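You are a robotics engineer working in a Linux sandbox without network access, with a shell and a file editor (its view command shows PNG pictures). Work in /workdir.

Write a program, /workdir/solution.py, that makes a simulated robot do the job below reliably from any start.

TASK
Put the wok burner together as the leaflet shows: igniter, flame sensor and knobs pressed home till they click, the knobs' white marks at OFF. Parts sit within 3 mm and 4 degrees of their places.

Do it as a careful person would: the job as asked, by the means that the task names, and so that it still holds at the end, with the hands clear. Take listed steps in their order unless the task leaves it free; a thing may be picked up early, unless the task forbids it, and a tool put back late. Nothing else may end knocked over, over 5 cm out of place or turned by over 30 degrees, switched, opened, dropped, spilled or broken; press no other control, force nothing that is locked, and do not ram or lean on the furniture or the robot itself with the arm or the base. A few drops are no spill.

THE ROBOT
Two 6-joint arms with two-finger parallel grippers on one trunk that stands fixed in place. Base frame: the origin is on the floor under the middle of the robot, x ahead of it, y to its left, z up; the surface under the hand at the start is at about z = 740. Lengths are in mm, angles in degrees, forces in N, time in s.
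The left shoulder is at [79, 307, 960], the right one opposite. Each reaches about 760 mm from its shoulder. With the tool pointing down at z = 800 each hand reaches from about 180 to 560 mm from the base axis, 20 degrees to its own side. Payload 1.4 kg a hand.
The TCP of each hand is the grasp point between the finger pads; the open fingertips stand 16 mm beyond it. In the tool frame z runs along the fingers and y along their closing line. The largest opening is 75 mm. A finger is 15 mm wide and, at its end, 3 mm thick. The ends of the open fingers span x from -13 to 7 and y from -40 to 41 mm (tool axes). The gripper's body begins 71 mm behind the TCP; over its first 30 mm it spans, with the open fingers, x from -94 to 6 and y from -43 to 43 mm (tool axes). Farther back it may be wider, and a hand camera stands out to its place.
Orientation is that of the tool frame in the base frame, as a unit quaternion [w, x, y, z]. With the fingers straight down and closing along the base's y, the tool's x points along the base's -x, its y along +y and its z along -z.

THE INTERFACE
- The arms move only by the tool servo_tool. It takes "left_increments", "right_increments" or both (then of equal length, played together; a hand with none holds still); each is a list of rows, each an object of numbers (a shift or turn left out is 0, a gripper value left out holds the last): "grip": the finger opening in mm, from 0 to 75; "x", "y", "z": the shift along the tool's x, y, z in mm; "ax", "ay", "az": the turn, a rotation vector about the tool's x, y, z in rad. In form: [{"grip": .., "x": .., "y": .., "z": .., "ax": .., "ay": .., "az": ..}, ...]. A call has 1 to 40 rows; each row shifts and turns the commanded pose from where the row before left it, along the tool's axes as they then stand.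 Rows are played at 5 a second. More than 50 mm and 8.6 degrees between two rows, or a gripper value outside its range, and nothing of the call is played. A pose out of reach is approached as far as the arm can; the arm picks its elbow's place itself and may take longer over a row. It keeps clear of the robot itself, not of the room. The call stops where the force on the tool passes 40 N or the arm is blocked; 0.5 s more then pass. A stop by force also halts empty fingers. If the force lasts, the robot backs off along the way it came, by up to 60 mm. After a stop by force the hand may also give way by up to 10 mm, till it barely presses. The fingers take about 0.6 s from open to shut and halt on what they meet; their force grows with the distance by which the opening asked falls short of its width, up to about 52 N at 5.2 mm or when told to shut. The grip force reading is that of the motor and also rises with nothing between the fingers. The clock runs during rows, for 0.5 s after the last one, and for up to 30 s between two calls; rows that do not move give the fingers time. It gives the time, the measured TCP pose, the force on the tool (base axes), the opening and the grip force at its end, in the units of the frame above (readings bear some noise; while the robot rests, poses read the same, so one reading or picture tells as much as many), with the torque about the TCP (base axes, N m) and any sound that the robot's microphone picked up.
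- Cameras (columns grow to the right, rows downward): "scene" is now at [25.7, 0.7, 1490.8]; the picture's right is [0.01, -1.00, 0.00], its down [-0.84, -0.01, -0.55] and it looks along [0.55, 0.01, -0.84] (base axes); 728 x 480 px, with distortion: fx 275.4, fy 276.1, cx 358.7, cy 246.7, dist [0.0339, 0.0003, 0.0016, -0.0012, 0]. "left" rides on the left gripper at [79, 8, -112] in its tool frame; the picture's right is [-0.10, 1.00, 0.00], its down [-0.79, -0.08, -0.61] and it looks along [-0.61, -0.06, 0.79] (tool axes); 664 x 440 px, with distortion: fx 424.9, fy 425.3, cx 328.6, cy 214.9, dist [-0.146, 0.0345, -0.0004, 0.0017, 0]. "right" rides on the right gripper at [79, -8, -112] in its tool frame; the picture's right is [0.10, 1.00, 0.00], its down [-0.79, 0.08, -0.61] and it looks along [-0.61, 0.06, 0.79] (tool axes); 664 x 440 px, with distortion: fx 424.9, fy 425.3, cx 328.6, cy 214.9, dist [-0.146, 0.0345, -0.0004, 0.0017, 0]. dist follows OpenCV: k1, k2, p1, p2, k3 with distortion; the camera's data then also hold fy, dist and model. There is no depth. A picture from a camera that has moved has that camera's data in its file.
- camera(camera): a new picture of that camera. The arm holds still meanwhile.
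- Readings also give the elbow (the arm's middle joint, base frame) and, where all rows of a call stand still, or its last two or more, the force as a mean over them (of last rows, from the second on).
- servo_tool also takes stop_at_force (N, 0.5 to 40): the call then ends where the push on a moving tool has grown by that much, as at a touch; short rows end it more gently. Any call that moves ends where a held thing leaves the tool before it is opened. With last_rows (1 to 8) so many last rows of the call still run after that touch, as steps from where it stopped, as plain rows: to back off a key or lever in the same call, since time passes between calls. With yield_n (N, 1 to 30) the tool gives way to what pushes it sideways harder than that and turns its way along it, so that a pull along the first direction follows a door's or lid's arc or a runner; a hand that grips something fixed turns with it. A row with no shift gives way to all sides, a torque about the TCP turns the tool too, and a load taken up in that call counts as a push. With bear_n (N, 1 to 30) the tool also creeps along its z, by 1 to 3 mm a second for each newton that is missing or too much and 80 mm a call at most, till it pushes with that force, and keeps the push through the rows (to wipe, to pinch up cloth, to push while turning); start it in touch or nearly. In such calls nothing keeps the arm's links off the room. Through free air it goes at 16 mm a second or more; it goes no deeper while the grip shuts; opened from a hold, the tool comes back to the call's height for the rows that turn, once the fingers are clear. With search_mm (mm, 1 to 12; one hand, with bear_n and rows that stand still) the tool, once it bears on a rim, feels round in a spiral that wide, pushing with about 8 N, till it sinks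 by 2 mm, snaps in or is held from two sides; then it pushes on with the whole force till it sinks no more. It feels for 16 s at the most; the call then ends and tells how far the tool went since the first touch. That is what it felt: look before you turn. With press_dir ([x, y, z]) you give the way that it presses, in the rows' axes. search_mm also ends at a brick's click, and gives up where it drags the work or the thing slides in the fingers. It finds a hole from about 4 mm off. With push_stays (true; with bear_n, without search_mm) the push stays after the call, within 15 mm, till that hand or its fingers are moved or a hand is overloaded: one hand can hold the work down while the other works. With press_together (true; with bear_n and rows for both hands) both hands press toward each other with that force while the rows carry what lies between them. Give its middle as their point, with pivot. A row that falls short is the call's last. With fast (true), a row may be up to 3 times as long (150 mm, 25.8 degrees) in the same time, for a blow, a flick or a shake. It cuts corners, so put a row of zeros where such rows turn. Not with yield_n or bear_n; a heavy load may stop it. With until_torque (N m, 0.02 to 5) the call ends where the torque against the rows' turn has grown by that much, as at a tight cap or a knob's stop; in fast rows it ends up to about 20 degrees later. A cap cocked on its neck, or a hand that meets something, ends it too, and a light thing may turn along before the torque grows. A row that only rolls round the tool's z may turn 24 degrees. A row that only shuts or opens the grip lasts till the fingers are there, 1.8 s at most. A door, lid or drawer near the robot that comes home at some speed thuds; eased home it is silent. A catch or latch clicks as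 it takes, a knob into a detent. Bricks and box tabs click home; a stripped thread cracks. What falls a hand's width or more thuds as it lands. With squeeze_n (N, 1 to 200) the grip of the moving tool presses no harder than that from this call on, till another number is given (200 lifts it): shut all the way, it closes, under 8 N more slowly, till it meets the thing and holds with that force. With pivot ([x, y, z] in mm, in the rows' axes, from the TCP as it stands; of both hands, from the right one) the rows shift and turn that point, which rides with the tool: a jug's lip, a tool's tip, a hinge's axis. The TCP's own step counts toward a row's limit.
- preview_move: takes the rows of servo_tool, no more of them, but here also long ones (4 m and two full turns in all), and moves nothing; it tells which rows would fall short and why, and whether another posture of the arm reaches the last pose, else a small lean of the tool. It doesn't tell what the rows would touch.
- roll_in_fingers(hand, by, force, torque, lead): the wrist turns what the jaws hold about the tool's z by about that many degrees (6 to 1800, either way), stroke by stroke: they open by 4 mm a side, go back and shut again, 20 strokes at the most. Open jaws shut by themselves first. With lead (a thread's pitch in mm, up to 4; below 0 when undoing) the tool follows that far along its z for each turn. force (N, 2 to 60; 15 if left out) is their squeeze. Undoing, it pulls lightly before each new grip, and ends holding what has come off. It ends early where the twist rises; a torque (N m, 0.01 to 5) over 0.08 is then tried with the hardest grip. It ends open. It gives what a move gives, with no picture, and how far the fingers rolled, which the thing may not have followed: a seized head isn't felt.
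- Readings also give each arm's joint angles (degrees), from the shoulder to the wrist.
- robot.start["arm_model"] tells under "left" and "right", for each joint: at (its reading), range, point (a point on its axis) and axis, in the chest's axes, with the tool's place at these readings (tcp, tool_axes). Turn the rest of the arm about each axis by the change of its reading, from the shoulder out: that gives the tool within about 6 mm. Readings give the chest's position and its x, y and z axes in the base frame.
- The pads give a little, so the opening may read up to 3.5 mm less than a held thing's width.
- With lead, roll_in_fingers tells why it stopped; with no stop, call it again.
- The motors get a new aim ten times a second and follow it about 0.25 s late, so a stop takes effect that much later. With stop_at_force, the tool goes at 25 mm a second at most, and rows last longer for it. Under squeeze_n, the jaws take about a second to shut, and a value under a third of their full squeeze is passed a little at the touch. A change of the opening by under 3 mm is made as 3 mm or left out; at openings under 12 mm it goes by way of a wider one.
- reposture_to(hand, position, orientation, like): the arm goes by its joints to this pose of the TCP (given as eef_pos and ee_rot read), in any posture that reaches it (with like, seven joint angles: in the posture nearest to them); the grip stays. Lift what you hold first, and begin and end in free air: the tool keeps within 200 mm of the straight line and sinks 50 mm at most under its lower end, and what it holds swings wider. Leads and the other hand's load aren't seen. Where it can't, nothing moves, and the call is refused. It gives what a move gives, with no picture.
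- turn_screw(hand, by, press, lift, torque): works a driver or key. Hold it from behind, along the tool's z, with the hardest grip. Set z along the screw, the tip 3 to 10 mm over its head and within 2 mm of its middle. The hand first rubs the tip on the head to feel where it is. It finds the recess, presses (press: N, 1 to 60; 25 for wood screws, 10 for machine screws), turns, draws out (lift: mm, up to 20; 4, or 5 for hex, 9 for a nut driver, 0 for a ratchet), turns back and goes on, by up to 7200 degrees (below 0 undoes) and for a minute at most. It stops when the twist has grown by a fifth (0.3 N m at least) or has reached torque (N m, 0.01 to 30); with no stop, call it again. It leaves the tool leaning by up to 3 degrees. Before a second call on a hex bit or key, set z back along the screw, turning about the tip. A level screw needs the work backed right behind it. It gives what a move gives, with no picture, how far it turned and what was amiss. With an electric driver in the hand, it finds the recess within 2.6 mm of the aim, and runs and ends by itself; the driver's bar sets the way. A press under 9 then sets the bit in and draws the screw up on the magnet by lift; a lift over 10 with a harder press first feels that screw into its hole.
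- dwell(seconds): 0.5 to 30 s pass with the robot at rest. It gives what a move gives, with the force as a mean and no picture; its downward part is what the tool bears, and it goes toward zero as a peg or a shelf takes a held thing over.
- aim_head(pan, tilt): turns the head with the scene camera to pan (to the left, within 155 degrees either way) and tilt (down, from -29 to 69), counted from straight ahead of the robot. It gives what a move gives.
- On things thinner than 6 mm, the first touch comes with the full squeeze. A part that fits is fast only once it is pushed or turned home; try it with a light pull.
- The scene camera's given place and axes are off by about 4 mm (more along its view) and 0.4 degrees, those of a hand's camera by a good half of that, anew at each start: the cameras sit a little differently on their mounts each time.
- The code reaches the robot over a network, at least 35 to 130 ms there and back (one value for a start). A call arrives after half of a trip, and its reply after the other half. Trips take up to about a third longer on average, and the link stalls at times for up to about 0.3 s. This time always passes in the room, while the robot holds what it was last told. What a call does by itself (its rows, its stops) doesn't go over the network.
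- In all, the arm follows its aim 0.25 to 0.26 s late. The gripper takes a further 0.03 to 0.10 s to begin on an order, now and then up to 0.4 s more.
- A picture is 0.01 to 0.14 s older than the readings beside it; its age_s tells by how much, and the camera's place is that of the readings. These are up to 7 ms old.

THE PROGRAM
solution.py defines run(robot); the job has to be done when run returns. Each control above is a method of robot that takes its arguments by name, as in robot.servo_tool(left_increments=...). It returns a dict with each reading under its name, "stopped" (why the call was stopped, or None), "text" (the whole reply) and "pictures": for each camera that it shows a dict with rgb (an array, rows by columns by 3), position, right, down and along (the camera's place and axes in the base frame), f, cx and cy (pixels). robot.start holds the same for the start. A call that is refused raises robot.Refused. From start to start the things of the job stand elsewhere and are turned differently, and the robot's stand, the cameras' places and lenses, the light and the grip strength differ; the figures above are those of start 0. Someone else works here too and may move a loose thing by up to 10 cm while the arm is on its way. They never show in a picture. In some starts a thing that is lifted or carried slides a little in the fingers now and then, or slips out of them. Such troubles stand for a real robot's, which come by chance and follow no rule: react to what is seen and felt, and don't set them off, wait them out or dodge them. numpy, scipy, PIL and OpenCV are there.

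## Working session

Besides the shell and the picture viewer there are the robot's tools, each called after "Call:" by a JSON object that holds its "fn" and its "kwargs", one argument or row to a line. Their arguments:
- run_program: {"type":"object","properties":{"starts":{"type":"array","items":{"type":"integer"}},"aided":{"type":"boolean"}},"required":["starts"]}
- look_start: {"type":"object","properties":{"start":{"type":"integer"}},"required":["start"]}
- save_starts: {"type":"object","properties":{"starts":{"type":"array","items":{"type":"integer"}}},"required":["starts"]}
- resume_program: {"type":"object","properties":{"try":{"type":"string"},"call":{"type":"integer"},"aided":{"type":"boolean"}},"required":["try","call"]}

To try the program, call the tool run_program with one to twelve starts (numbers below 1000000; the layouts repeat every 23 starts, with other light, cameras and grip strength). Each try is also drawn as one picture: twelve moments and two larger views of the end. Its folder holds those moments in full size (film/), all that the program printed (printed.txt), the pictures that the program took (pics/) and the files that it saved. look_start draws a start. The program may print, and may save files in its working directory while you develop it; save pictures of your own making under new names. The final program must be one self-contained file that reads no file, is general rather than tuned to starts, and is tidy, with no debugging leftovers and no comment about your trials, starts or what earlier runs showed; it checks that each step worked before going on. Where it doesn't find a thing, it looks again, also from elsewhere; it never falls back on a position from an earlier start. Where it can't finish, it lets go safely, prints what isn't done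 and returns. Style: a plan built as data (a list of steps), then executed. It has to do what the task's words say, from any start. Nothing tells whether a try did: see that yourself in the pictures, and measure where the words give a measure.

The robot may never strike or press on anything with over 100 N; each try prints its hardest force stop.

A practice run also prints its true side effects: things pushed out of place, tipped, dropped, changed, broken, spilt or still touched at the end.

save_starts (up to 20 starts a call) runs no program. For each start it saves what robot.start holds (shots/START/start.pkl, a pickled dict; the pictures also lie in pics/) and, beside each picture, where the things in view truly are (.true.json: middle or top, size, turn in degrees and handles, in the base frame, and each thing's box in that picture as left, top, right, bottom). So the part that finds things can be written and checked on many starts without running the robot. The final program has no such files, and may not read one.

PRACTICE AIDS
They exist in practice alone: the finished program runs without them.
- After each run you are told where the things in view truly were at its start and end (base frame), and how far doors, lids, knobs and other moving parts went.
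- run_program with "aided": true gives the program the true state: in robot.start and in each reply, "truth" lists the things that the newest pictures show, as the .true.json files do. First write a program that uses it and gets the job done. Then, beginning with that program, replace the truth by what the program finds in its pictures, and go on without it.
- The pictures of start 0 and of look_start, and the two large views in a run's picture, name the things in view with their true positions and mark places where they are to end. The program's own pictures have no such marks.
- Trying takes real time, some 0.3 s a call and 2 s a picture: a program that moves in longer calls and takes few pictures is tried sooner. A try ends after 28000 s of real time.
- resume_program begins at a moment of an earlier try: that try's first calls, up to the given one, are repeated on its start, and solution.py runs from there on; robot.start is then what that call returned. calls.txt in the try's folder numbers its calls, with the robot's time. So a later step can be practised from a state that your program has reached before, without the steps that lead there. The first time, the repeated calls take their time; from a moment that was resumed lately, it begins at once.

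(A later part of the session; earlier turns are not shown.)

View /workdir/tmp/a.png

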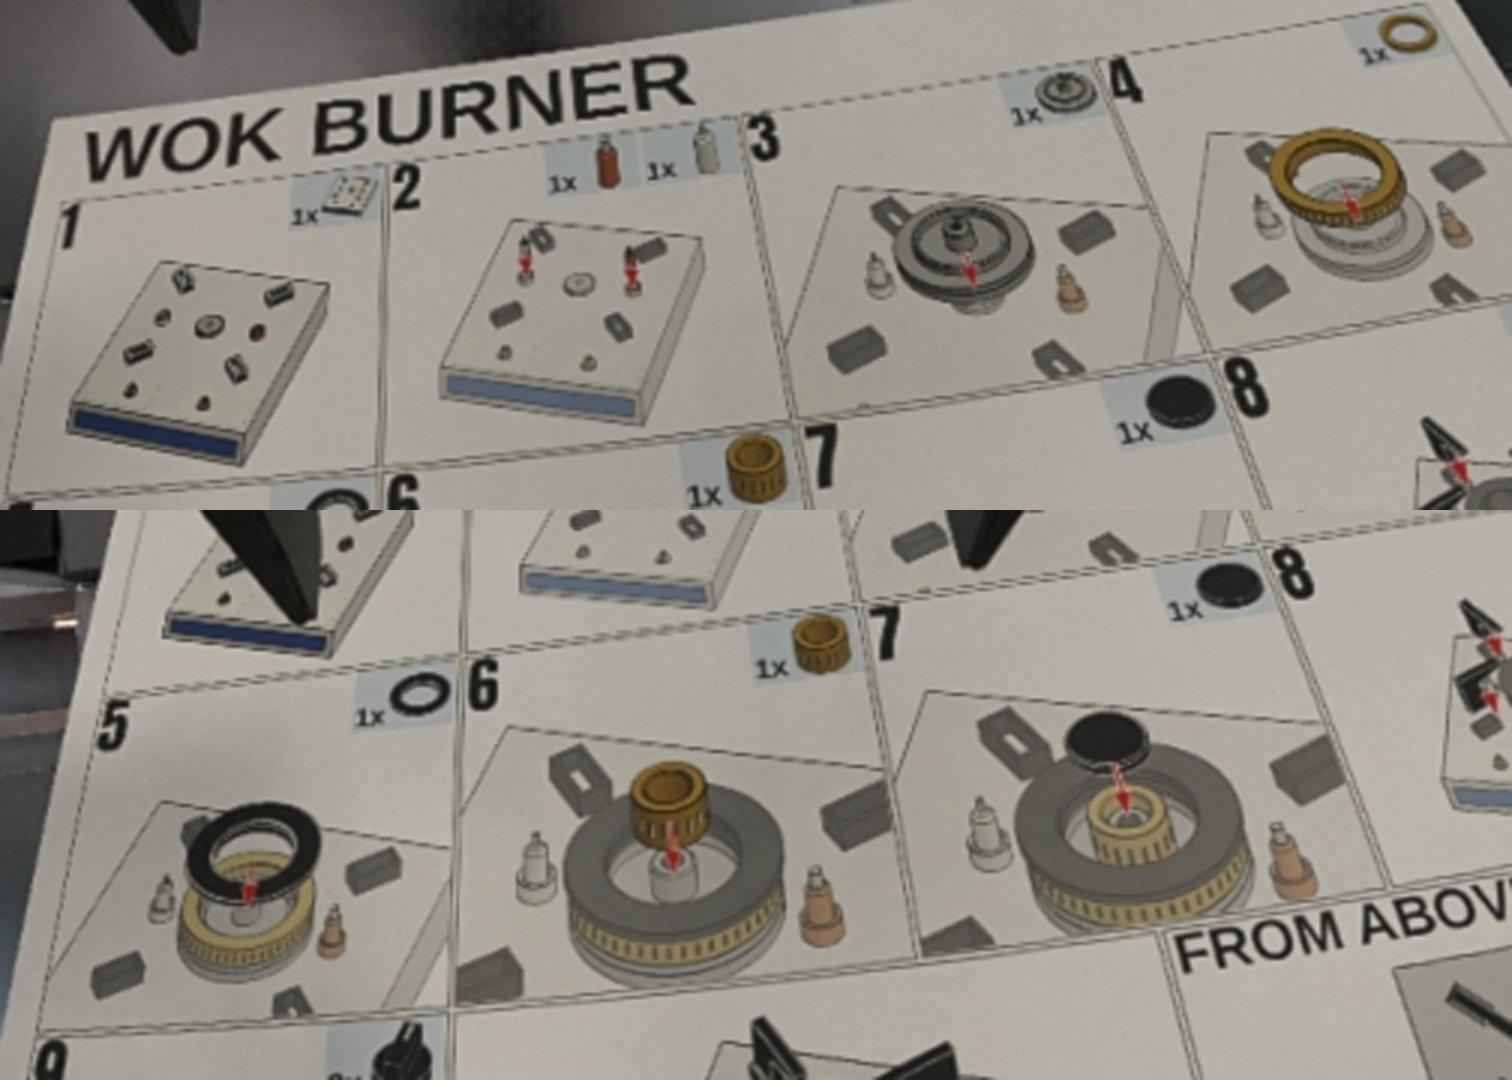

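View /workdir/tmp/b.png

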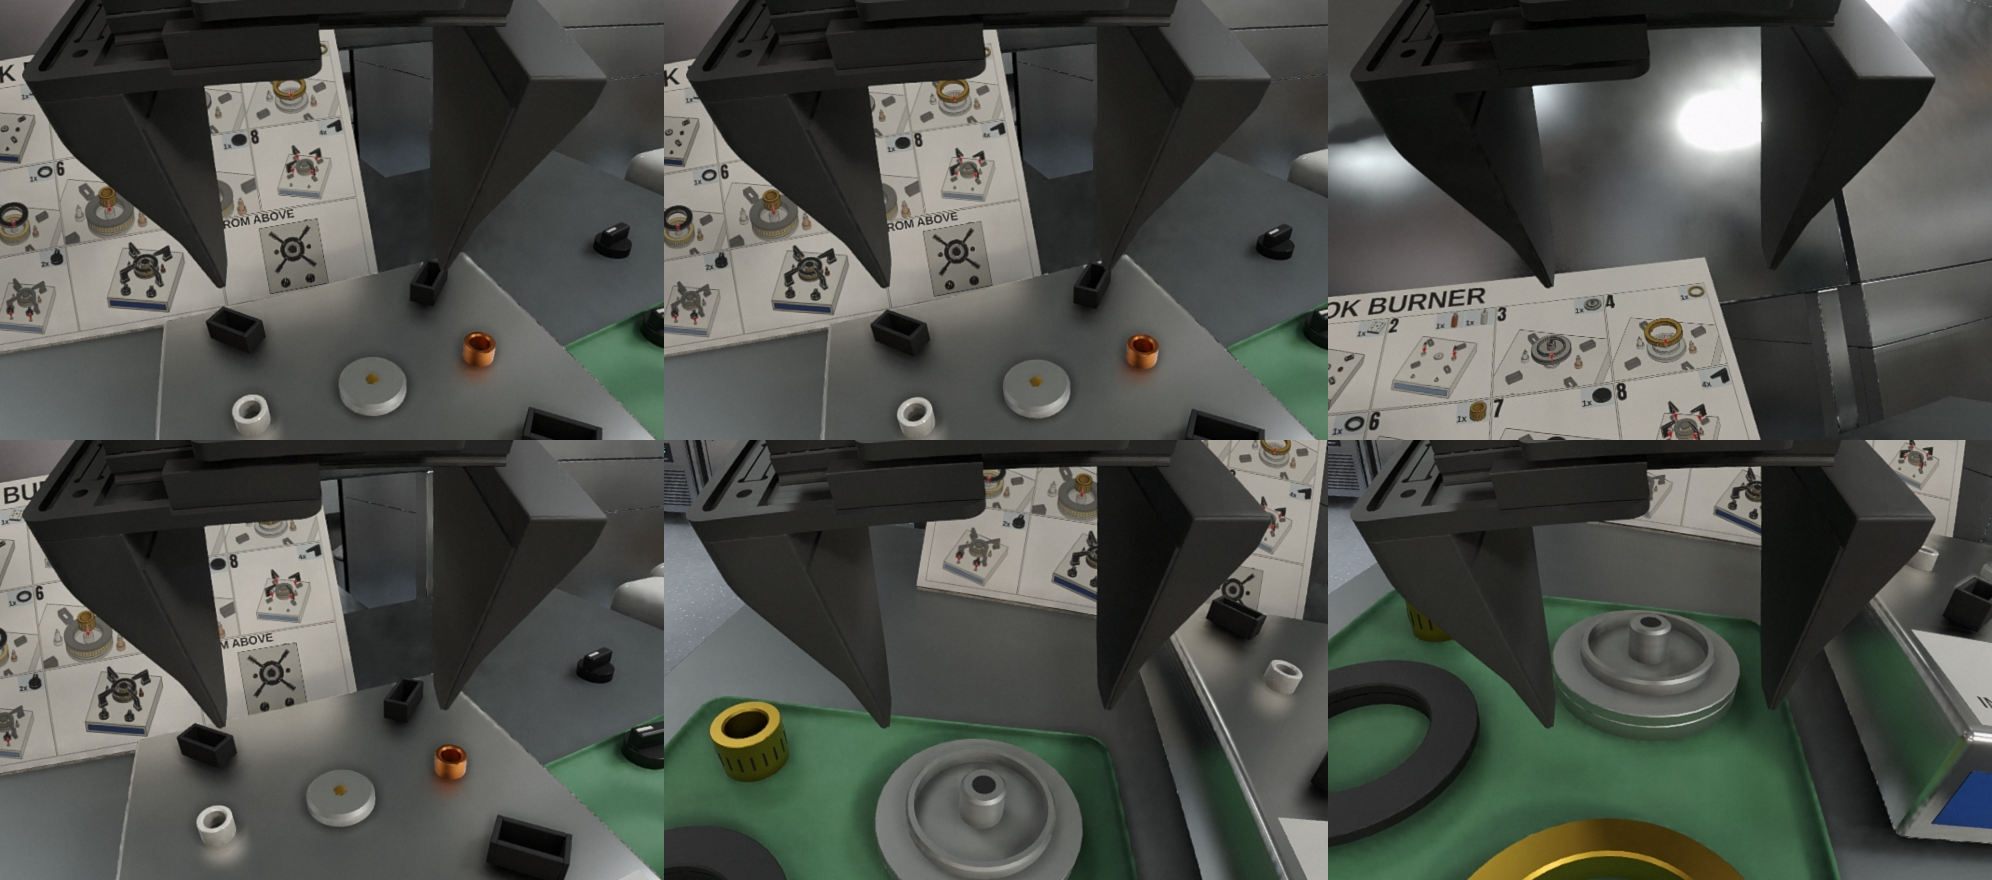

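View /workdir/tmp/c.png

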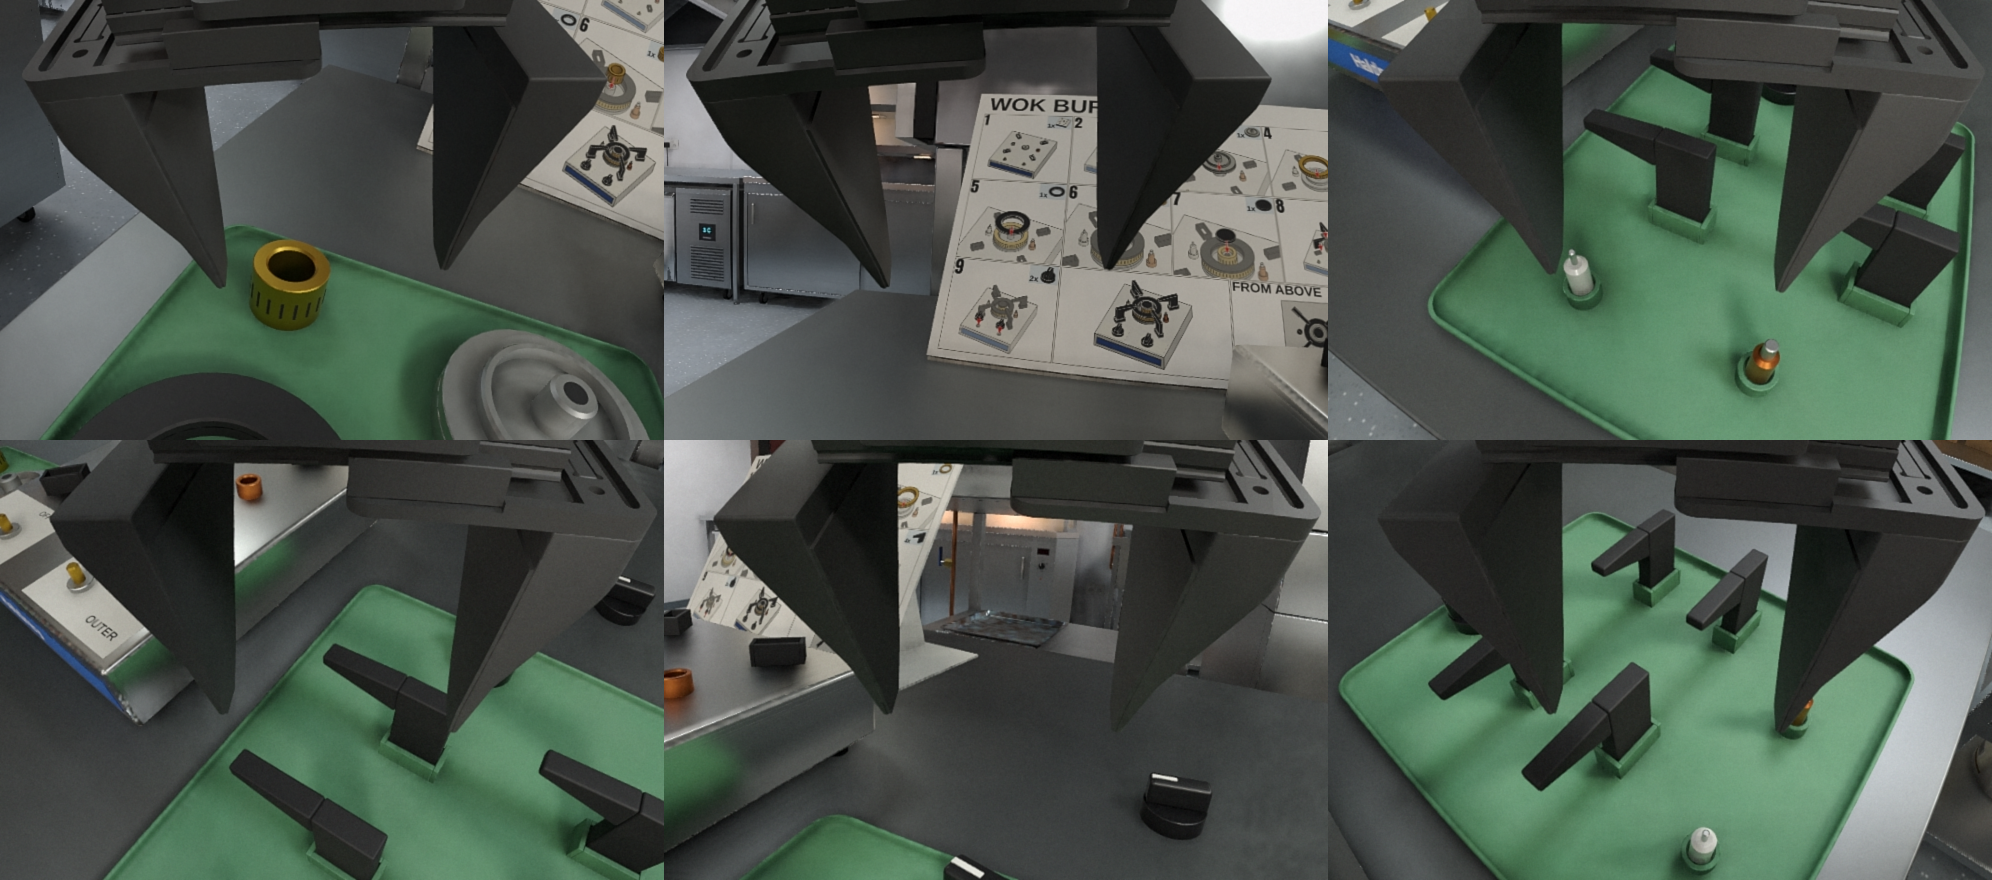

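```bash
cd /workdir
cat > lib0.py <<'EOF'
import math, pickle
import numpy as np, cv2
from scipy.spatial.transform import Rotation as Rot
def rotv(v): return cv2.Rodrigues(np.asarray(v,float))[0]
def logr(R): return Rot.from_matrix(R).as_rotvec()
def q2R(q): return Rot.from_quat([q[1],q[2],q[3],q[0]]).as_matrix()
DOWN=np.diag([-1.,1.,-1.])
def Rz(a): return rotv([0,0,math.radians(a)])
def Ry(a): return rotv([0,math.radians(a),0])
def Rx(a): return rotv([math.radians(a),0,0])
def ori(yaw=0,pitch=0,roll=0): return Rz(yaw)@Ry(-pitch)@Rx(roll)@DOWN
IDX=[0,1,3,4,5,6]
class Kin:
    def __init__(s,start,side):
        m=start['arm_model'][side]; c=np.array([0,0,960.])
        s.at=np.radians(np.array(m['at'])[IDX]); s.rng=np.radians(np.array(m['range'])[IDX])
        s.pt=np.array(m['point'])[IDX]+c; s.ax=np.array(m['axis'])[IDX]
        s.ax/=np.linalg.norm(s.ax,axis=1)[:,None]
        s.tcp=np.array(m['tcp'])+c; s.R0=Rot.from_matrix(np.array(m['tool_axes']).T).as_matrix()
    def frames(s,q):
        R=np.eye(3);t=np.zeros(3);P=np.zeros((6,3));A=np.zeros((6,3))
        for i in range(6):
            P[i]=R@s.pt[i]+t;A[i]=R@s.ax[i]
            Ri=rotv(s.ax[i]*(q[i]-s.at[i]))
            t=t+R@(s.pt[i]-Ri@s.pt[i]); R=R@Ri
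        return R@s.tcp+t,R@s.R0,P,A
    def fk(s,q): return s.frames(q)[:2]
    def jac(s,q):
        p,R,P,A=s.frames(q); return np.vstack([np.cross(A,p-P).T,A.T])
    def ik(s,p,R,q0=None):
        lo=s.rng[:,0]+.03;hi=s.rng[:,1]-.03;lo[2]=math.radians(22)
        if q0 is None:
            az=math.atan2(p[1]-s.pt[0][1],p[0]-s.pt[0][0])
            q0=np.radians([0,45,70,50,90,0.]);q0[0]=az*s.ax[0][2]
        q=np.clip(q0,lo,hi);W=np.array([1,1,1,200,200,200.])
        for it in range(60):
            a,B,P,A=s.frames(q)
            e=np.r_[p-a,logr(R@B.T)]*W
            if np.linalg.norm(e)<.02: return q
            J=np.vstack([np.cross(A,a-P).T,A.T])*W[:,None]
            dq=np.linalg.solve(J.T@J+np.eye(6)*25,J.T@e)
            q=np.clip(q+dq*min(1,.4/np.abs(dq).max()),lo,hi)
        return None
LOG=[]
class Arm:
    def __init__(s,robot,side):
        s.r=robot; s.side=side; s.k=Kin(pickle.loads(pickle.dumps(robot.start)),side); s.upd(robot.start); s.cp=s.p.copy(); s.cR=s.R.copy()
    def upd(s,d):
        s.d=d; s.p=np.array(d[s.side+'_eef_pos'],float); s.R=q2R(d[s.side+'_ee_rot']); s.q=np.radians(np.array(d[s.side+'_joint angles'])[IDX]); s.F=np.array(d[s.side+'_wrist_force'])
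    def rows(s,poses):
        out=[];p0,R0=s.cp,s.cR
        for p,R in poses:
            t=R0.T@(p-p0);rv=logr(R0.T@R)
            out.append(dict(x=float(t[0]),y=float(t[1]),z=float(t[2]),ax=float(rv[0]),ay=float(rv[1]),az=float(rv[2])))
            p0,R0=p,R
        return out
    def line(s,p,R,step=35,ang=7):
        rv=logr(s.cR.T@R)
        n=max(1,math.ceil(np.linalg.norm(p-s.cp)/step),math.ceil(np.degrees(np.linalg.norm(rv))/ang))
        return [(s.cp+(p-s.cp)*i/n,s.cR@rotv(rv*i/n)) for i in range(1,n+1)]
    def play(s,poses,grip=None,quiet=False,**kw):
        rows=s.rows(poses)
        if grip is not None: rows[0]['grip']=grip
        d=s.r.servo_tool(**{s.side+'_increments':rows},**kw)
        s.upd(d); p,R=poses[-1]; s.cp=p; s.cR=R
        if not quiet: print(s.side[0],p.round(1),'e',(s.p-p).round(1),np.degrees(logr(s.R@R.T)).round(1),'F',s.F,d['stopped'] or '',d.get('sound',''))
        if d['stopped'] or kw.get('bear_n'): s.cp=s.p.copy(); s.cR=s.R.copy()
        return d
    def move(s,p,R,step=35,**kw):
        p=np.array(p,float)
        poses=s.line(p,R,step)
        for a,B in poses:
            if s.k.ik(a,B) is None:
                print('UNREACHABLE',s.side,p); return None
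        return s.play(poses,**kw)
    def grip(s,g,**kw):
        d=s.r.servo_tool(**{s.side+'_increments':[dict(grip=g)]},**kw); s.upd(d)
        print(s.side[0],'grip',g,d[s.side+'_opening'],d[s.side+'_grasp_force'],s.F); return d
    def shot(s,tag=''):
        d=s.r.camera(camera=s.side)
        LOG.append(dict(tag=tag,side=s.side,pic=d['pictures'][s.side],p=s.p,R=s.R,q=s.q,F=s.F,truth=d.get('truth'),opening=s.d[s.side+'_opening']))
        return LOG[-1]
    def radial(s,p): return math.degrees(math.atan2(p[1]-s.k.pt[0][1],p[0]-s.k.pt[0][0]))
def save(robot): pickle.dump(dict(log=LOG,start={k:v for k,v in robot.start.items() if k!='pictures'}),open('log.pkl','wb'))
EOF
cat > e1.py <<'EOF'
def run(robot):
    L=Arm(robot,'left');Rr=Arm(robot,'right')
    print(robot.start['truth'].keys() if isinstance(robot.start['truth'],dict) else robot.start['truth'][0])
    L.move([400,200,960],ori(-10,0))
    for p,yaw,pt in (([500,170,930],-14,5),([570,160,960],-14,25),([600,160,900],-14,28),([520,170,870],-14,5),([520,100,870],-25,15),([520,240,870],-5,0),
                     ([540,150,900],-70,0),([530,200,900],50,0),([560,250,880],-60,25),([640,200,870],-14,40),([450,170,870],-14,10),([470,170,850],-14,30),([520,130,900],-110,0)):
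        if L.move(p,ori(yaw,pt)): L.shot('base')
    L.move([450,300,930],ori(0,0))
    for p,yaw,pt in (([480,400,860],10,0),([400,400,830],10,-5),([470,500,830],25,-5),([360,520,830],25,-5),([570,420,830],10,25),([600,520,820],20,32),([520,400,800],10,35),([340,400,800],10,35),([420,500,800],20,35)):
        if L.move(p,ori(yaw,pt)): L.shot('ltray')
    L.move([400,400,900],ori(0,0))
    # friction tests
    P=np.array([450,300,900.]);R=ori(0,10)
    L.move(P,R)
    for ax in range(3):
        for k in (1,2,3,4,3,2,1,0):
            v=np.zeros(3);v[ax]=k; L.move(P+v,R)
    print('dither')
    for v in ([3,0,0],[0,3,0],[0,0,3],[0,0,0]):
        Q=P+v
        L.play([(Q+a*np.array([1,1,1.]),R) for a in (4,-4,3,-3,2,-2,1,-1,0)])
    print(robot.dwell(seconds=3)['left_eef_pos'])
    save(robot)
EOF
cat lib0.py e1.py > solution.py
```

```text
(no output)
```

Call:
{"fn": "run_program", "kwargs": {
  "starts": [20],
  "aided": true
}}

```text
start 20: the program ran to its end; ended at 79 s after 73 calls; force stops 0; side effects: none; picture: runs/006_start20/film.png
truly, at the start (base frame, mm): wok burner base middle [606.0, 150.0, 783.0], turned -93.0 degrees; burner body middle [572.0, 395.0, 762.0], turned -90.0 degrees; outer crown middle [412.0, 395.0, 752.0], turned -90.0 degrees; outer cap ring middle [493.0, 518.0, 750.0], turned -90.0 degrees; inner crown middle [603.0, 530.0, 758.0], turned -90.0 degrees; inner cap middle [378.0, 530.0, 751.0], turned -90.0 degrees; pan support middle [460.0, -98.0, 777.0], turned -90.0 degrees; pan support middle [460.0, -218.0, 777.0], turned -90.0 degrees; pan support middle [535.0, -98.0, 777.0], turned -90.0 degrees; pan support middle [535.0, -218.0, 777.0], turned -90.0 degrees; igniter pin middle [390.0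, -95.0, 765.0], turned -90.0 degrees; flame sensor middle [390.0, -195.0, 765.0], turned -90.0 degrees; gas knob middle [627.0, -132.0, 759.0], turned -12.0 degrees; gas knob middle [754.0, -211.0, 755.0], turned 7.0 degrees; burner parts tray middle [495.0, -155.0, 750.0], turned -90.0 degrees; burner parts tray middle [487.0, 450.0, 745.0], turned -90.0 degrees
truly, at the end (base frame, mm): wok burner base middle [606.0, 150.0, 783.0], turned -93.0 degrees; burner body middle [572.0, 395.0, 762.0], turned -90.0 degrees; outer crown middle [412.0, 395.0, 752.0], turned -90.0 degrees; outer cap ring middle [493.0, 518.0, 750.0], turned -90.0 degrees; inner crown middle [603.0, 530.0, 758.0], turned -90.0 degrees; inner cap middle [378.0, 530.0, 751.0], turned -90.0 degrees; pan support middle [460.0, -98.0, 777.0], turned -90.0 degrees; pan support middle [460.0, -218.0, 777.0], turned -90.0 degrees; pan support middle [535.0, -98.0, 777.0], turned -90.0 degrees; pan support middle [535.0, -218.0, 777.0], turned -90.0 degrees; igniter pin middle [390.0, -95.0, 765.0], turned -90.0 degrees; flame sensor middle [390.0, -195.0, 765.0], turned -90.0 degrees; gas knob middle [627.0, -132.0, 759.0], turned -12.0 degrees; gas knob middle [754.0, -211.0, 755.0], turned 7.0 degrees; burner parts tray middle [487.0, 450.0, 745.0], turned -90.0 degrees; burner parts tray middle [495.0, -155.0, 750.0], turned -90.0 degrees
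.7 1.1 0.6]  
l [520. 400. 800.] e [ 0.4  0.3 -2.2] [-0.   0.3 -0.1] F [ 4.5  1.9 -0.3]  
l [340. 400. 800.] e [-0.9  0.7 -1.2] [ 0.1  0.3 -0.1] F [ 2.7  0.  -1.4]  
l [420. 500. 800.] e [-1.3 -0.6  1.1] [ 0.2 -0.2 -0.3] F [-3.7 -1.8  1.2]  
l [400. 400. 900.] e [-2.2  0.8  1.2] [-0.1 -0.1  0.2] F [-4.3 -0.4 -1.2]  
l [450. 300. 900.] e [0.3 2.6 0.5] [-0.  -0.1  0.2] F [ 1.6 -1.4  0. ]  
l [451. 300. 900.] e [-0.7  2.   0.6] [-0.  0. -0.] F [-1.8  0.5 -0.3]  
l [452. 300. 900.] e [0.1 1.7 0.1] [-0.  -0.1 -0. ] F [-2.6 -0.8  0.5]  
l [453. 300. 900.] e [-0.1  1.4  1.2] [-0.  -0.2 -0. ] F [-1.4 -0.2 -0.7]  
l [454. 300. 900.] e [-0.3  1.2  1. ] [-0.  -0.2 -0. ] F [-1.5 -0.3 -0.4]  
l [453. 300. 900.] e [0.7 0.8 1.1] [ 0.  -0.2 -0.1] F [-0.4 -0.4 -0.7]  
l [452. 300. 900.] e [0.3 1.2 0.2] [-0.  0. -0.] F [ 2.1  0.2 -0.2]  
l [451. 300. 900.] e [-0.1  1.  -0.5] [-0.   0.2 -0. ] F [1.3 0.8 0.4]  
l [450. 300. 900.] e [ 0.8  1.  -0.6] [-0.   0.2 -0. ] F [1.3 0.7 0. ]  
l [450. 301. 900.] e [ 0.2  0.8 -0.9] [-0.   0.2  0.1] F [ 1.9  0.7 -0.1]  
l [450. 302. 900.] e [ 0.2 -0.2 -1. ] [-0.   0.2  0.1] F [ 2.   0.1 -0.8]  
l [450. 303. 900.] e [-0.3  0.1 -1.3] [-0.   0.2  0.1] F [ 4.5 -0.9  0.4]  
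l [450. 304. 900.] e [-0.5 -0.9 -1.4] [0.1 0.2 0.1] F [ 0.8 -0.9  0. ]  
l [450. 303. 900.] e [-0.5 -1.3 -1.5] [ 0.1  0.2 -0.1] F [ 1.9 -0.1  0.3]  
l [450. 302. 900.] e [-0.5  0.  -1.3] [-0.   0.2 -0. ] F [1.7 0.4 0.3]  
l [450. 301. 900.] e [-0.5  1.  -1.3] [-0.   0.2 -0. ] F [ 0.2 -0.5 -0.2]  
l [450. 300. 900.] e [-0.5  0.9 -1.1] [-0.   0.2 -0. ] F [ 0.3 -0.6  0. ]  
l [450. 300. 901.] e [-0.9  1.  -2. ] [-0.   0.4 -0. ] F [ 0.5 -0.4 -1. ]  
l [450. 300. 902.] e [-0.8  1.2 -2.1] [-0.   0.4  0.1] F [-4.8 -0.2 -2.5]  
l [450. 300. 903.] e [ 0.1  1.1 -1.5] [-0.   0.2 -0. ] F [-4.1 -0.3 -1.1]  
l [450. 300. 904.] e [-0.4  1.3 -2.1] [-0.   0.2  0.1] F [ 0.2 -0.2 -1.1]  
l [450. 300. 903.] e [-0.4  1.  -1.1] [-0.   0.2  0.1] F [ 0.9  0.9 -0.3]  
l [450. 300. 902.] e [ 0.   0.9 -0.2] [-0.   0.2 -0. ] F [2.6 0.3 0.6]  
l [450. 300. 901.] e [0.5 0.8 0.6] [-0.   0.1 -0. ] F [0.1 0.2 1.1]  
l [450. 300. 900.] e [-0.3  1.  -0.3] [-0.   0.2  0.1] F [2.1 0.1 1.1]  
dither
l [453. 300. 900.] e [-0.1  0.3  0.6] [-0.   0.   0.1] F [ 0.7 -0.4 -0.1]  
l [450. 303. 900.] e [-0.3  0.4  0.6] [-0.   0.   0.1] F [ 1.2 -1.7  1.4]  
l [450. 300. 903.] e [0.2 0.1 0.6] [-0.  -0.1  0.1] F [-2.3 -0.2 -0.3]  
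l [450. 300. 900.] e [ 0.   0.2 -0.4] [0. 0. 0.] F [-3.7  0.8 -1.6]  
[450.0, 300.4, 899.7]
```

```bash
cd /workdir; ls runs; cut -c1-200 runs/006*/printed.txt | head -32
```

```text
002_start1
004_start0
005_start20
006_start20
{'name': 'wok burner base', 'centre': [606.0, 150.0, 783.0], 'size': [260.0, 290.0, 86.0], 'yaw': -93.0, 'tilt': 0, 'foot_top_z': [740.0, 826.0]}
l [400. 200. 960.] e [-3.1 -1.8 -1.5] [0.  0.1 0.1] F [ 3.  -1.4  1. ]  
l [500. 170. 930.] e [-0.1 -1.  -1.2] [ 0.  -0.2  0.1] F [-7.6  1.8 -2.1]  
l [570. 160. 960.] e [-0.8 -2.7 -2.7] [ 0.2  0.5 -0.3] F [-7.1  2.9 -2.1]  
l [600. 160. 900.] e [-0.8 -0.7  4.1] [-0.  -0.5  0.1] F [-10.1   1.7  -1.1]  
l [520. 170. 870.] e [-0.3  1.2  1.3] [ 0.3  0.  -0. ] F [ 2.9 -0.7 -0.8]  
l [520. 100. 870.] e [-1.9  0.1 -3.1] [ 0.4  0.4 -0. ] F [-4.2  2.4 -1.7]  
l [520. 240. 870.] e [-2.3 -1.   0.7] [-0.  -0.1 -0.2] F [-9.7  1.4 -1.6]  
UNREACHABLE left [540. 150. 900.]
UNREACHABLE left [530. 200. 900.]
l [560. 250. 880.] e [-0.8 -0.5 -3.2] [0.3 0.6 0.3] F [9.3 0.3 0.5]  
l [640. 200. 870.] e [0.1 2.1 1.9] [-0.1  0.2  0. ] F [ 5.6 -1.9 -0.9]  
l [450. 170. 870.] e [-1.1  0.5 -1.3] [ 0.1 -0.1 -0.2] F [ 5.6 -1.5 -0.6]  
l [470. 170. 850.] e [-1.5 -0.4 -0.6] [-0.1  0.3 -0.1] F [ 3.1 -0.9 -0.5]  
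l [520. 130. 900.] e [ 0.   0.7 -0.7] [-0.1  0.2  0.3] F [ 8.1 -3.2  0.7]  
l [450. 300. 930.] e [-0.3  0.1 -1.8] [ 0.2  0.3 -0.6] F [3.1 0.7 0.8]  
l [480. 400. 860.] e [-0.7  0.3  1.2] [ 0.4 -0.1  0.1] F [-9.5 -1.9 -0.6]  
l [400. 400. 830.] e [ 0.3 -3.4  1.4] [-0.   0.2  0.1] F [ 6.1  0.7 -1.1]  
l [470. 500. 830.] e [ 1.2 -0.8  1.1] [ 0.4 -0.1 -0.3] F [-8.3 -3.9  0. ]  
l [360. 520. 830.] e [-0.2 -0.1 -0.2] [-0.1  0.3 -0. ] F [3.6 1.7 0. ]  
l [570. 420. 830.] e [0.5 0.9 3. ] [-0.   0.1  0.1] F [-5.1 -1.3  0.7]  
l [600. 520. 820.] e [-1.2 -0.1  5.4] [ 0.1 -0.2 -0.1] F [4.7 1.1 0.6]  
l [520. 400. 800.] e [ 0.4  0.3 -2.2] [-0.   0.3 -0.1] F [ 4.5  1.9 -0.3]  
l [340. 400. 800.] e [-0.9  0.7 -1.2] [ 0.1  0.3 -0.1] F [ 2.7  0.  -1.4]  
l [420. 500. 800.] e [-1.3 -0.6  1.1] [ 0.2 -0.2 -0.3] F [-3.7 -1.8  1.2]  
l [400. 400. 900.] e [-2.2  0.8  1.2] [-0.1 -0.1  0.2] F [-4.3 -0.4 -1.2]  
l [450. 300. 900.] e [0.3 2.6 0.5] [-0.  -0.1  0.2] F [ 1.6 -1.4  0. ]  
l [451. 300. 900.] e [-0.7  2.   0.6] [-0.  0. -0.] F [-1.8  0.5 -0.3]  
l [452. 300. 900.] e [0.1 1.7 0.1] [-0.  -0.1 -0. ] F [-2.6 -0.8  0.5]  
l [453. 300. 900.] e [-0.1  1.4  1.2] [-0.  -0.2 -0. ] F [-1.4 -0.2 -0.7]  
l [454. 300. 900.] e [-0.3  1.2  1. ] [-0.  -0.2 -0. ] F [-1.5 -0.3 -0.4]  
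l [453. 300. 900.] e [0.7 0.8 1.1] [ 0.  -0.2 -0.1] F [-0.4 -0.4 -0.7]  
```

```bash
cd /workdir && cat > tools.py <<'EOF'
import pickle,cv2,numpy as np,glob
def load(n):
    f=glob.glob(f'/workdir/runs/{n:03d}_*/log.pkl')[0]
    return pickle.load(open(f,'rb'))
def sheet(ims,cols=3,path='/workdir/tmp/a.png',scale=1,labels=None,flip=True):
    out=[]
    for i,im in enumerate(ims):
        im=np.ascontiguousarray(im[::-1,::-1,::-1] if flip else im[:,:,::-1])
        if scale!=1: im=cv2.resize(im,None,fx=scale,fy=scale,interpolation=cv2.INTER_AREA if scale<1 else cv2.INTER_CUBIC)
        cv2.putText(im,str(labels[i] if labels else i),(5,22),0,.7,(0,255,255),2); out.append(im)
    while len(out)%cols: out.append(out[0]*0)
    cv2.imwrite(path,np.vstack([np.hstack(out[i:i+cols]) for i in range(0,len(out),cols)]))
EOF
python3 -c "
from tools import *
L=load(6)['log']
sheet([l['pic']['rgb'] for l in L[:11] if True][:9],3)
print(len(L),[l['tag'] for l in L])
"
```

```text
20 ['base', 'base', 'base', 'base', 'base', 'base', 'base', 'base', 'base', 'base', 'base', 'ltray', 'ltray', 'ltray', 'ltray', 'ltray', 'ltray', 'ltray', 'ltray', 'ltray']
```

View /workdir/tmp/a.png

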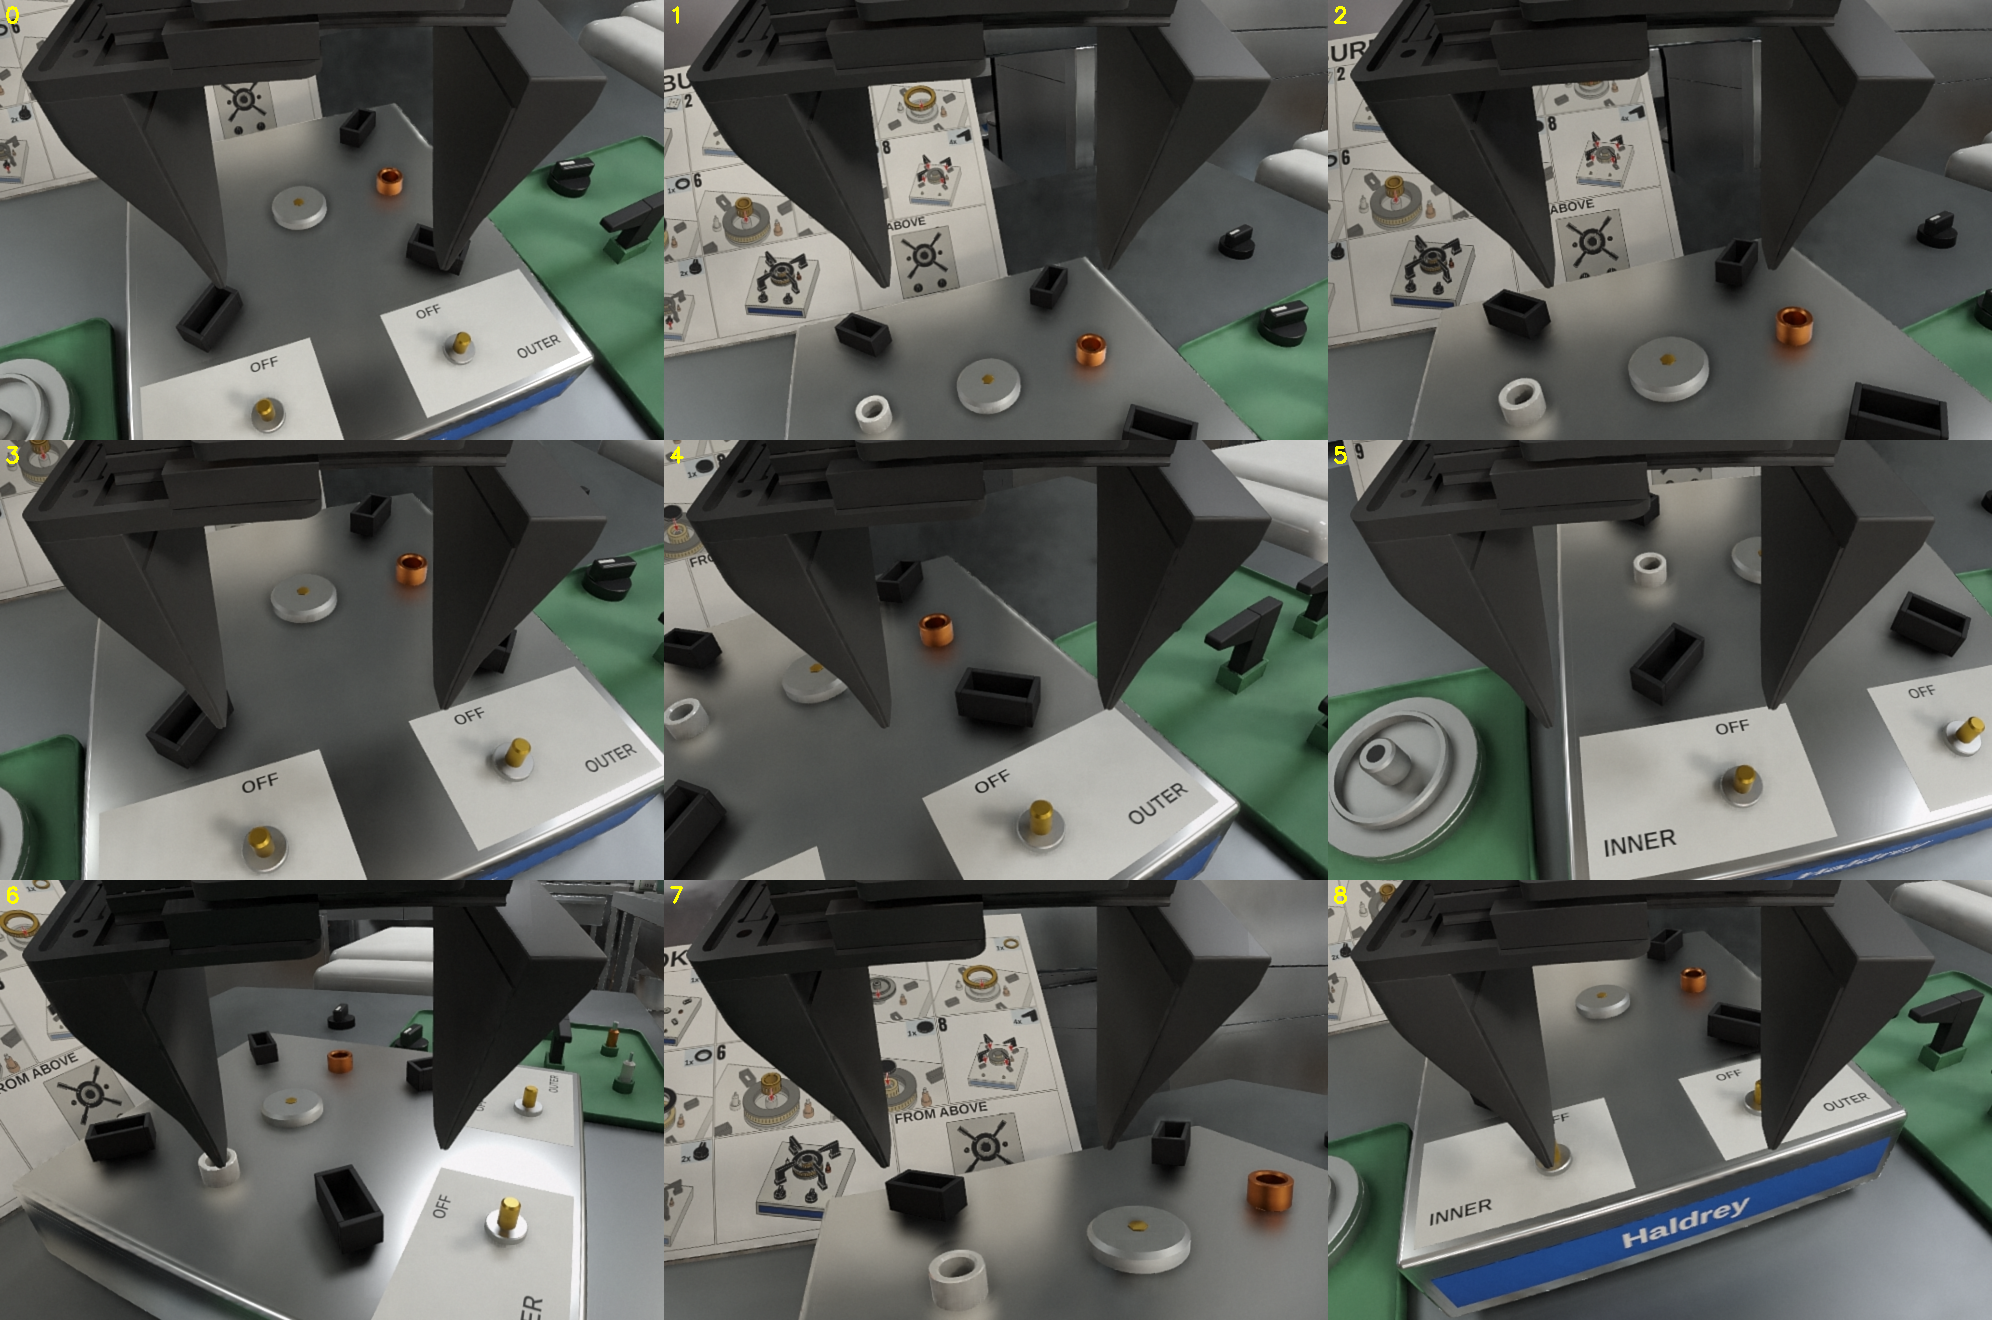

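```bash
cd /workdir && cat > ba0.py <<'EOF'
from tools import *; from lib0 import *
from scipy.optimize import least_squares
L=load(6)['log']
obs={0:dict(jet=(298,202),cu=(389,177),nl=(209,310),fr=(358,121),ofl=(381,315),ofr=(521,269),onl=(428,417),ifl=(141,387),ifr=(310,338),si=(264,405),so=(463,338)),
1:dict(jet=(988,378),cu=(1091,344),wh=(873,406),fl=(863,327),fr=(1049,277)),
2:dict(jet=(1667,358),cu=(1795,317),wh=(1521,391),fl=(1516,303),fr=(1736,251),nr=(1899,395)),
3:dict(jet=(302,590),cu=(411,561),fr=(370,503),ofl=(409,721),ofr=(577,666),onl=(478,849),ifl=(100,813),ifr=(319,750),si=(260,833),so=(519,744)),
4:dict(jet=(816,667),cu=(936,620),wh=(683,707),nr=(998,682),ofl=(922,798),ofr=(1117,703),onr=(1222,802),so=(1041,807),ifr=(818,847)),
5:dict(wh=(1650,562),nl=(1667,652),nr=(1933,610),ifl=(1580,737),ifr=(1786,704),inr=(1837,836),si=(1744,772),so=(1974,723),ofl=(1867,688),onl=(1934,810)),
6:dict(jet=(290,1100),cu=(340,1055),fr=(263,1036),fl=(121,1124),nl=(349,1195),si=(510,1203),so=(530,1089),ifr=(439,1168),inr=(573,1196),onl=(574,1146)),
7:dict(jet=(1137,1224),cu=(1270,1178),wh=(958,1264),fl=(925,1179),fr=(1172,1126)),
8:dict(jet=(1601,994),cu=(1693,973),ifl=(1424,1143),ifr=(1605,1098),inr=(1635,1188),inl=(1411,1243),ofl=(1679,1078),onl=(1726,1160),onr=(1890,1112))}
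def proj(pic,Rc,tc,X):
    c=(X-tc)@Rc; x=c[:,0]/c[:,2];y=c[:,1]/c[:,2];r=x*x+y*y;k=pic['dist'];d=1+k[0]*r+k[1]*r*r
    return np.c_[pic['f']*(x*d+2*k[2]*x*y+k[3]*(r+2*x*x))+pic['cx'],pic['fy']*(y*d+k[2]*(r+2*y*y)+2*k[3]*x*y)+pic['cy']]
names='by zs zp zj zr zsp sx sy px kx ky x0 x1 y0 y1'.split()
g0=[30,826,810,820,824,826,65,65,70,55,-100,20,125,-60,-140]
def model(g):
    by,zs,zp,zj,zr,zsp,sx,sy,px,kx,ky,x0,x1,y0,y1=g
    return dict(jet=(0,by,zj),cu=(px,by,zr),wh=(-px,by,zr),nl=(-sx,by-sy,zs),nr=(sx,by-sy,zs),fl=(-sx,by+sy,zs),fr=(sx,by+sy,zs),si=(-kx,ky,zsp),so=(kx,ky,zsp),
     ofl=(x0,y0,zp),ofr=(x1,y0,zp),onl=(x0,y1,zp),onr=(x1,y1,zp),ifl=(-x1,y0,zp),ifr=(-x0,y0,zp),inl=(-x1,y1,zp),inr=(-x0,y1,zp))
def res(v,show=False):
    M=model(v[:15]);out=[]
    for i,o in obs.items():
        pic=L[i]['pic'];d=v[15+6*i:21+6*i]
        Rc=rotv(d[:3]/300)@np.c_[pic['right'],pic['down'],pic['along']];tc=pic['position']+d[3:]
        X=np.array([M[k] for k in o])@Rz(-93).T+[606,150,0]
        uv=np.array([(663-u%664,439-w%440) for u,w in o.values()])
        e=proj(pic,Rc,tc,X)-uv;out+=[e.ravel(),d*.03]
        if show: print(i,np.abs(e).max().round(1),np.degrees(d[:3]/300).round(1),d[3:].round(1))
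    out.append([(v[5]-826)*5,(v[14]+140)*1,(v[12]-122)*1])
    return np.concatenate(out)
r=least_squares(res,np.r_[g0,np.zeros(54)]);res(r.x,True);print(dict(zip(names,r.x[:15].round(1).tolist())))
EOF
python3 ba0.py; python3 -c "
from tools import *
L=load(6)['log']
sheet([l['pic']['rgb'] for l in L[9:] if True][:9],3)"
```

```text
0 2.0 [ 2.  -1.  -1.6] [-4.1 -2.8  1.6]
1 1.1 [ 2.4 -1.8 -0.9] [-8.4 -5.1 -3.4]
2 2.2 [ 2.3 -3.1 -1.2] [-9.7 -2.3 -7.8]
3 1.2 [ 1.9 -0.2 -1.7] [-2.1 -1.3  2.3]
4 1.8 [ 2.2 -0.1 -1.3] [-0.1 -1.8  1.3]
5 2.9 [ 1.7 -0.2 -2.1] [-1.9 -1.4  2.4]
6 3.8 [ 2.5 -0.  -1.6] [ 1.1 -1.5  7.2]
7 1.0 [ 2.8 -0.4 -0.3] [-4.  -1.4 -0.5]
8 2.8 [ 0.9  0.1 -1.6] [-2.7  1.3  3.4]
{'by': 30.6, 'zs': 826.3, 'zp': 811.4, 'zj': 818.1, 'zr': 821.1, 'zsp': 826.0, 'sx': 74.5, 'sy': 75.1, 'px': 72.2, 'kx': 55.0, 'ky': -111.0, 'x0': 22.3, 'x1': 122.0, 'y0': -75.0, 'y1': -140.0}
```

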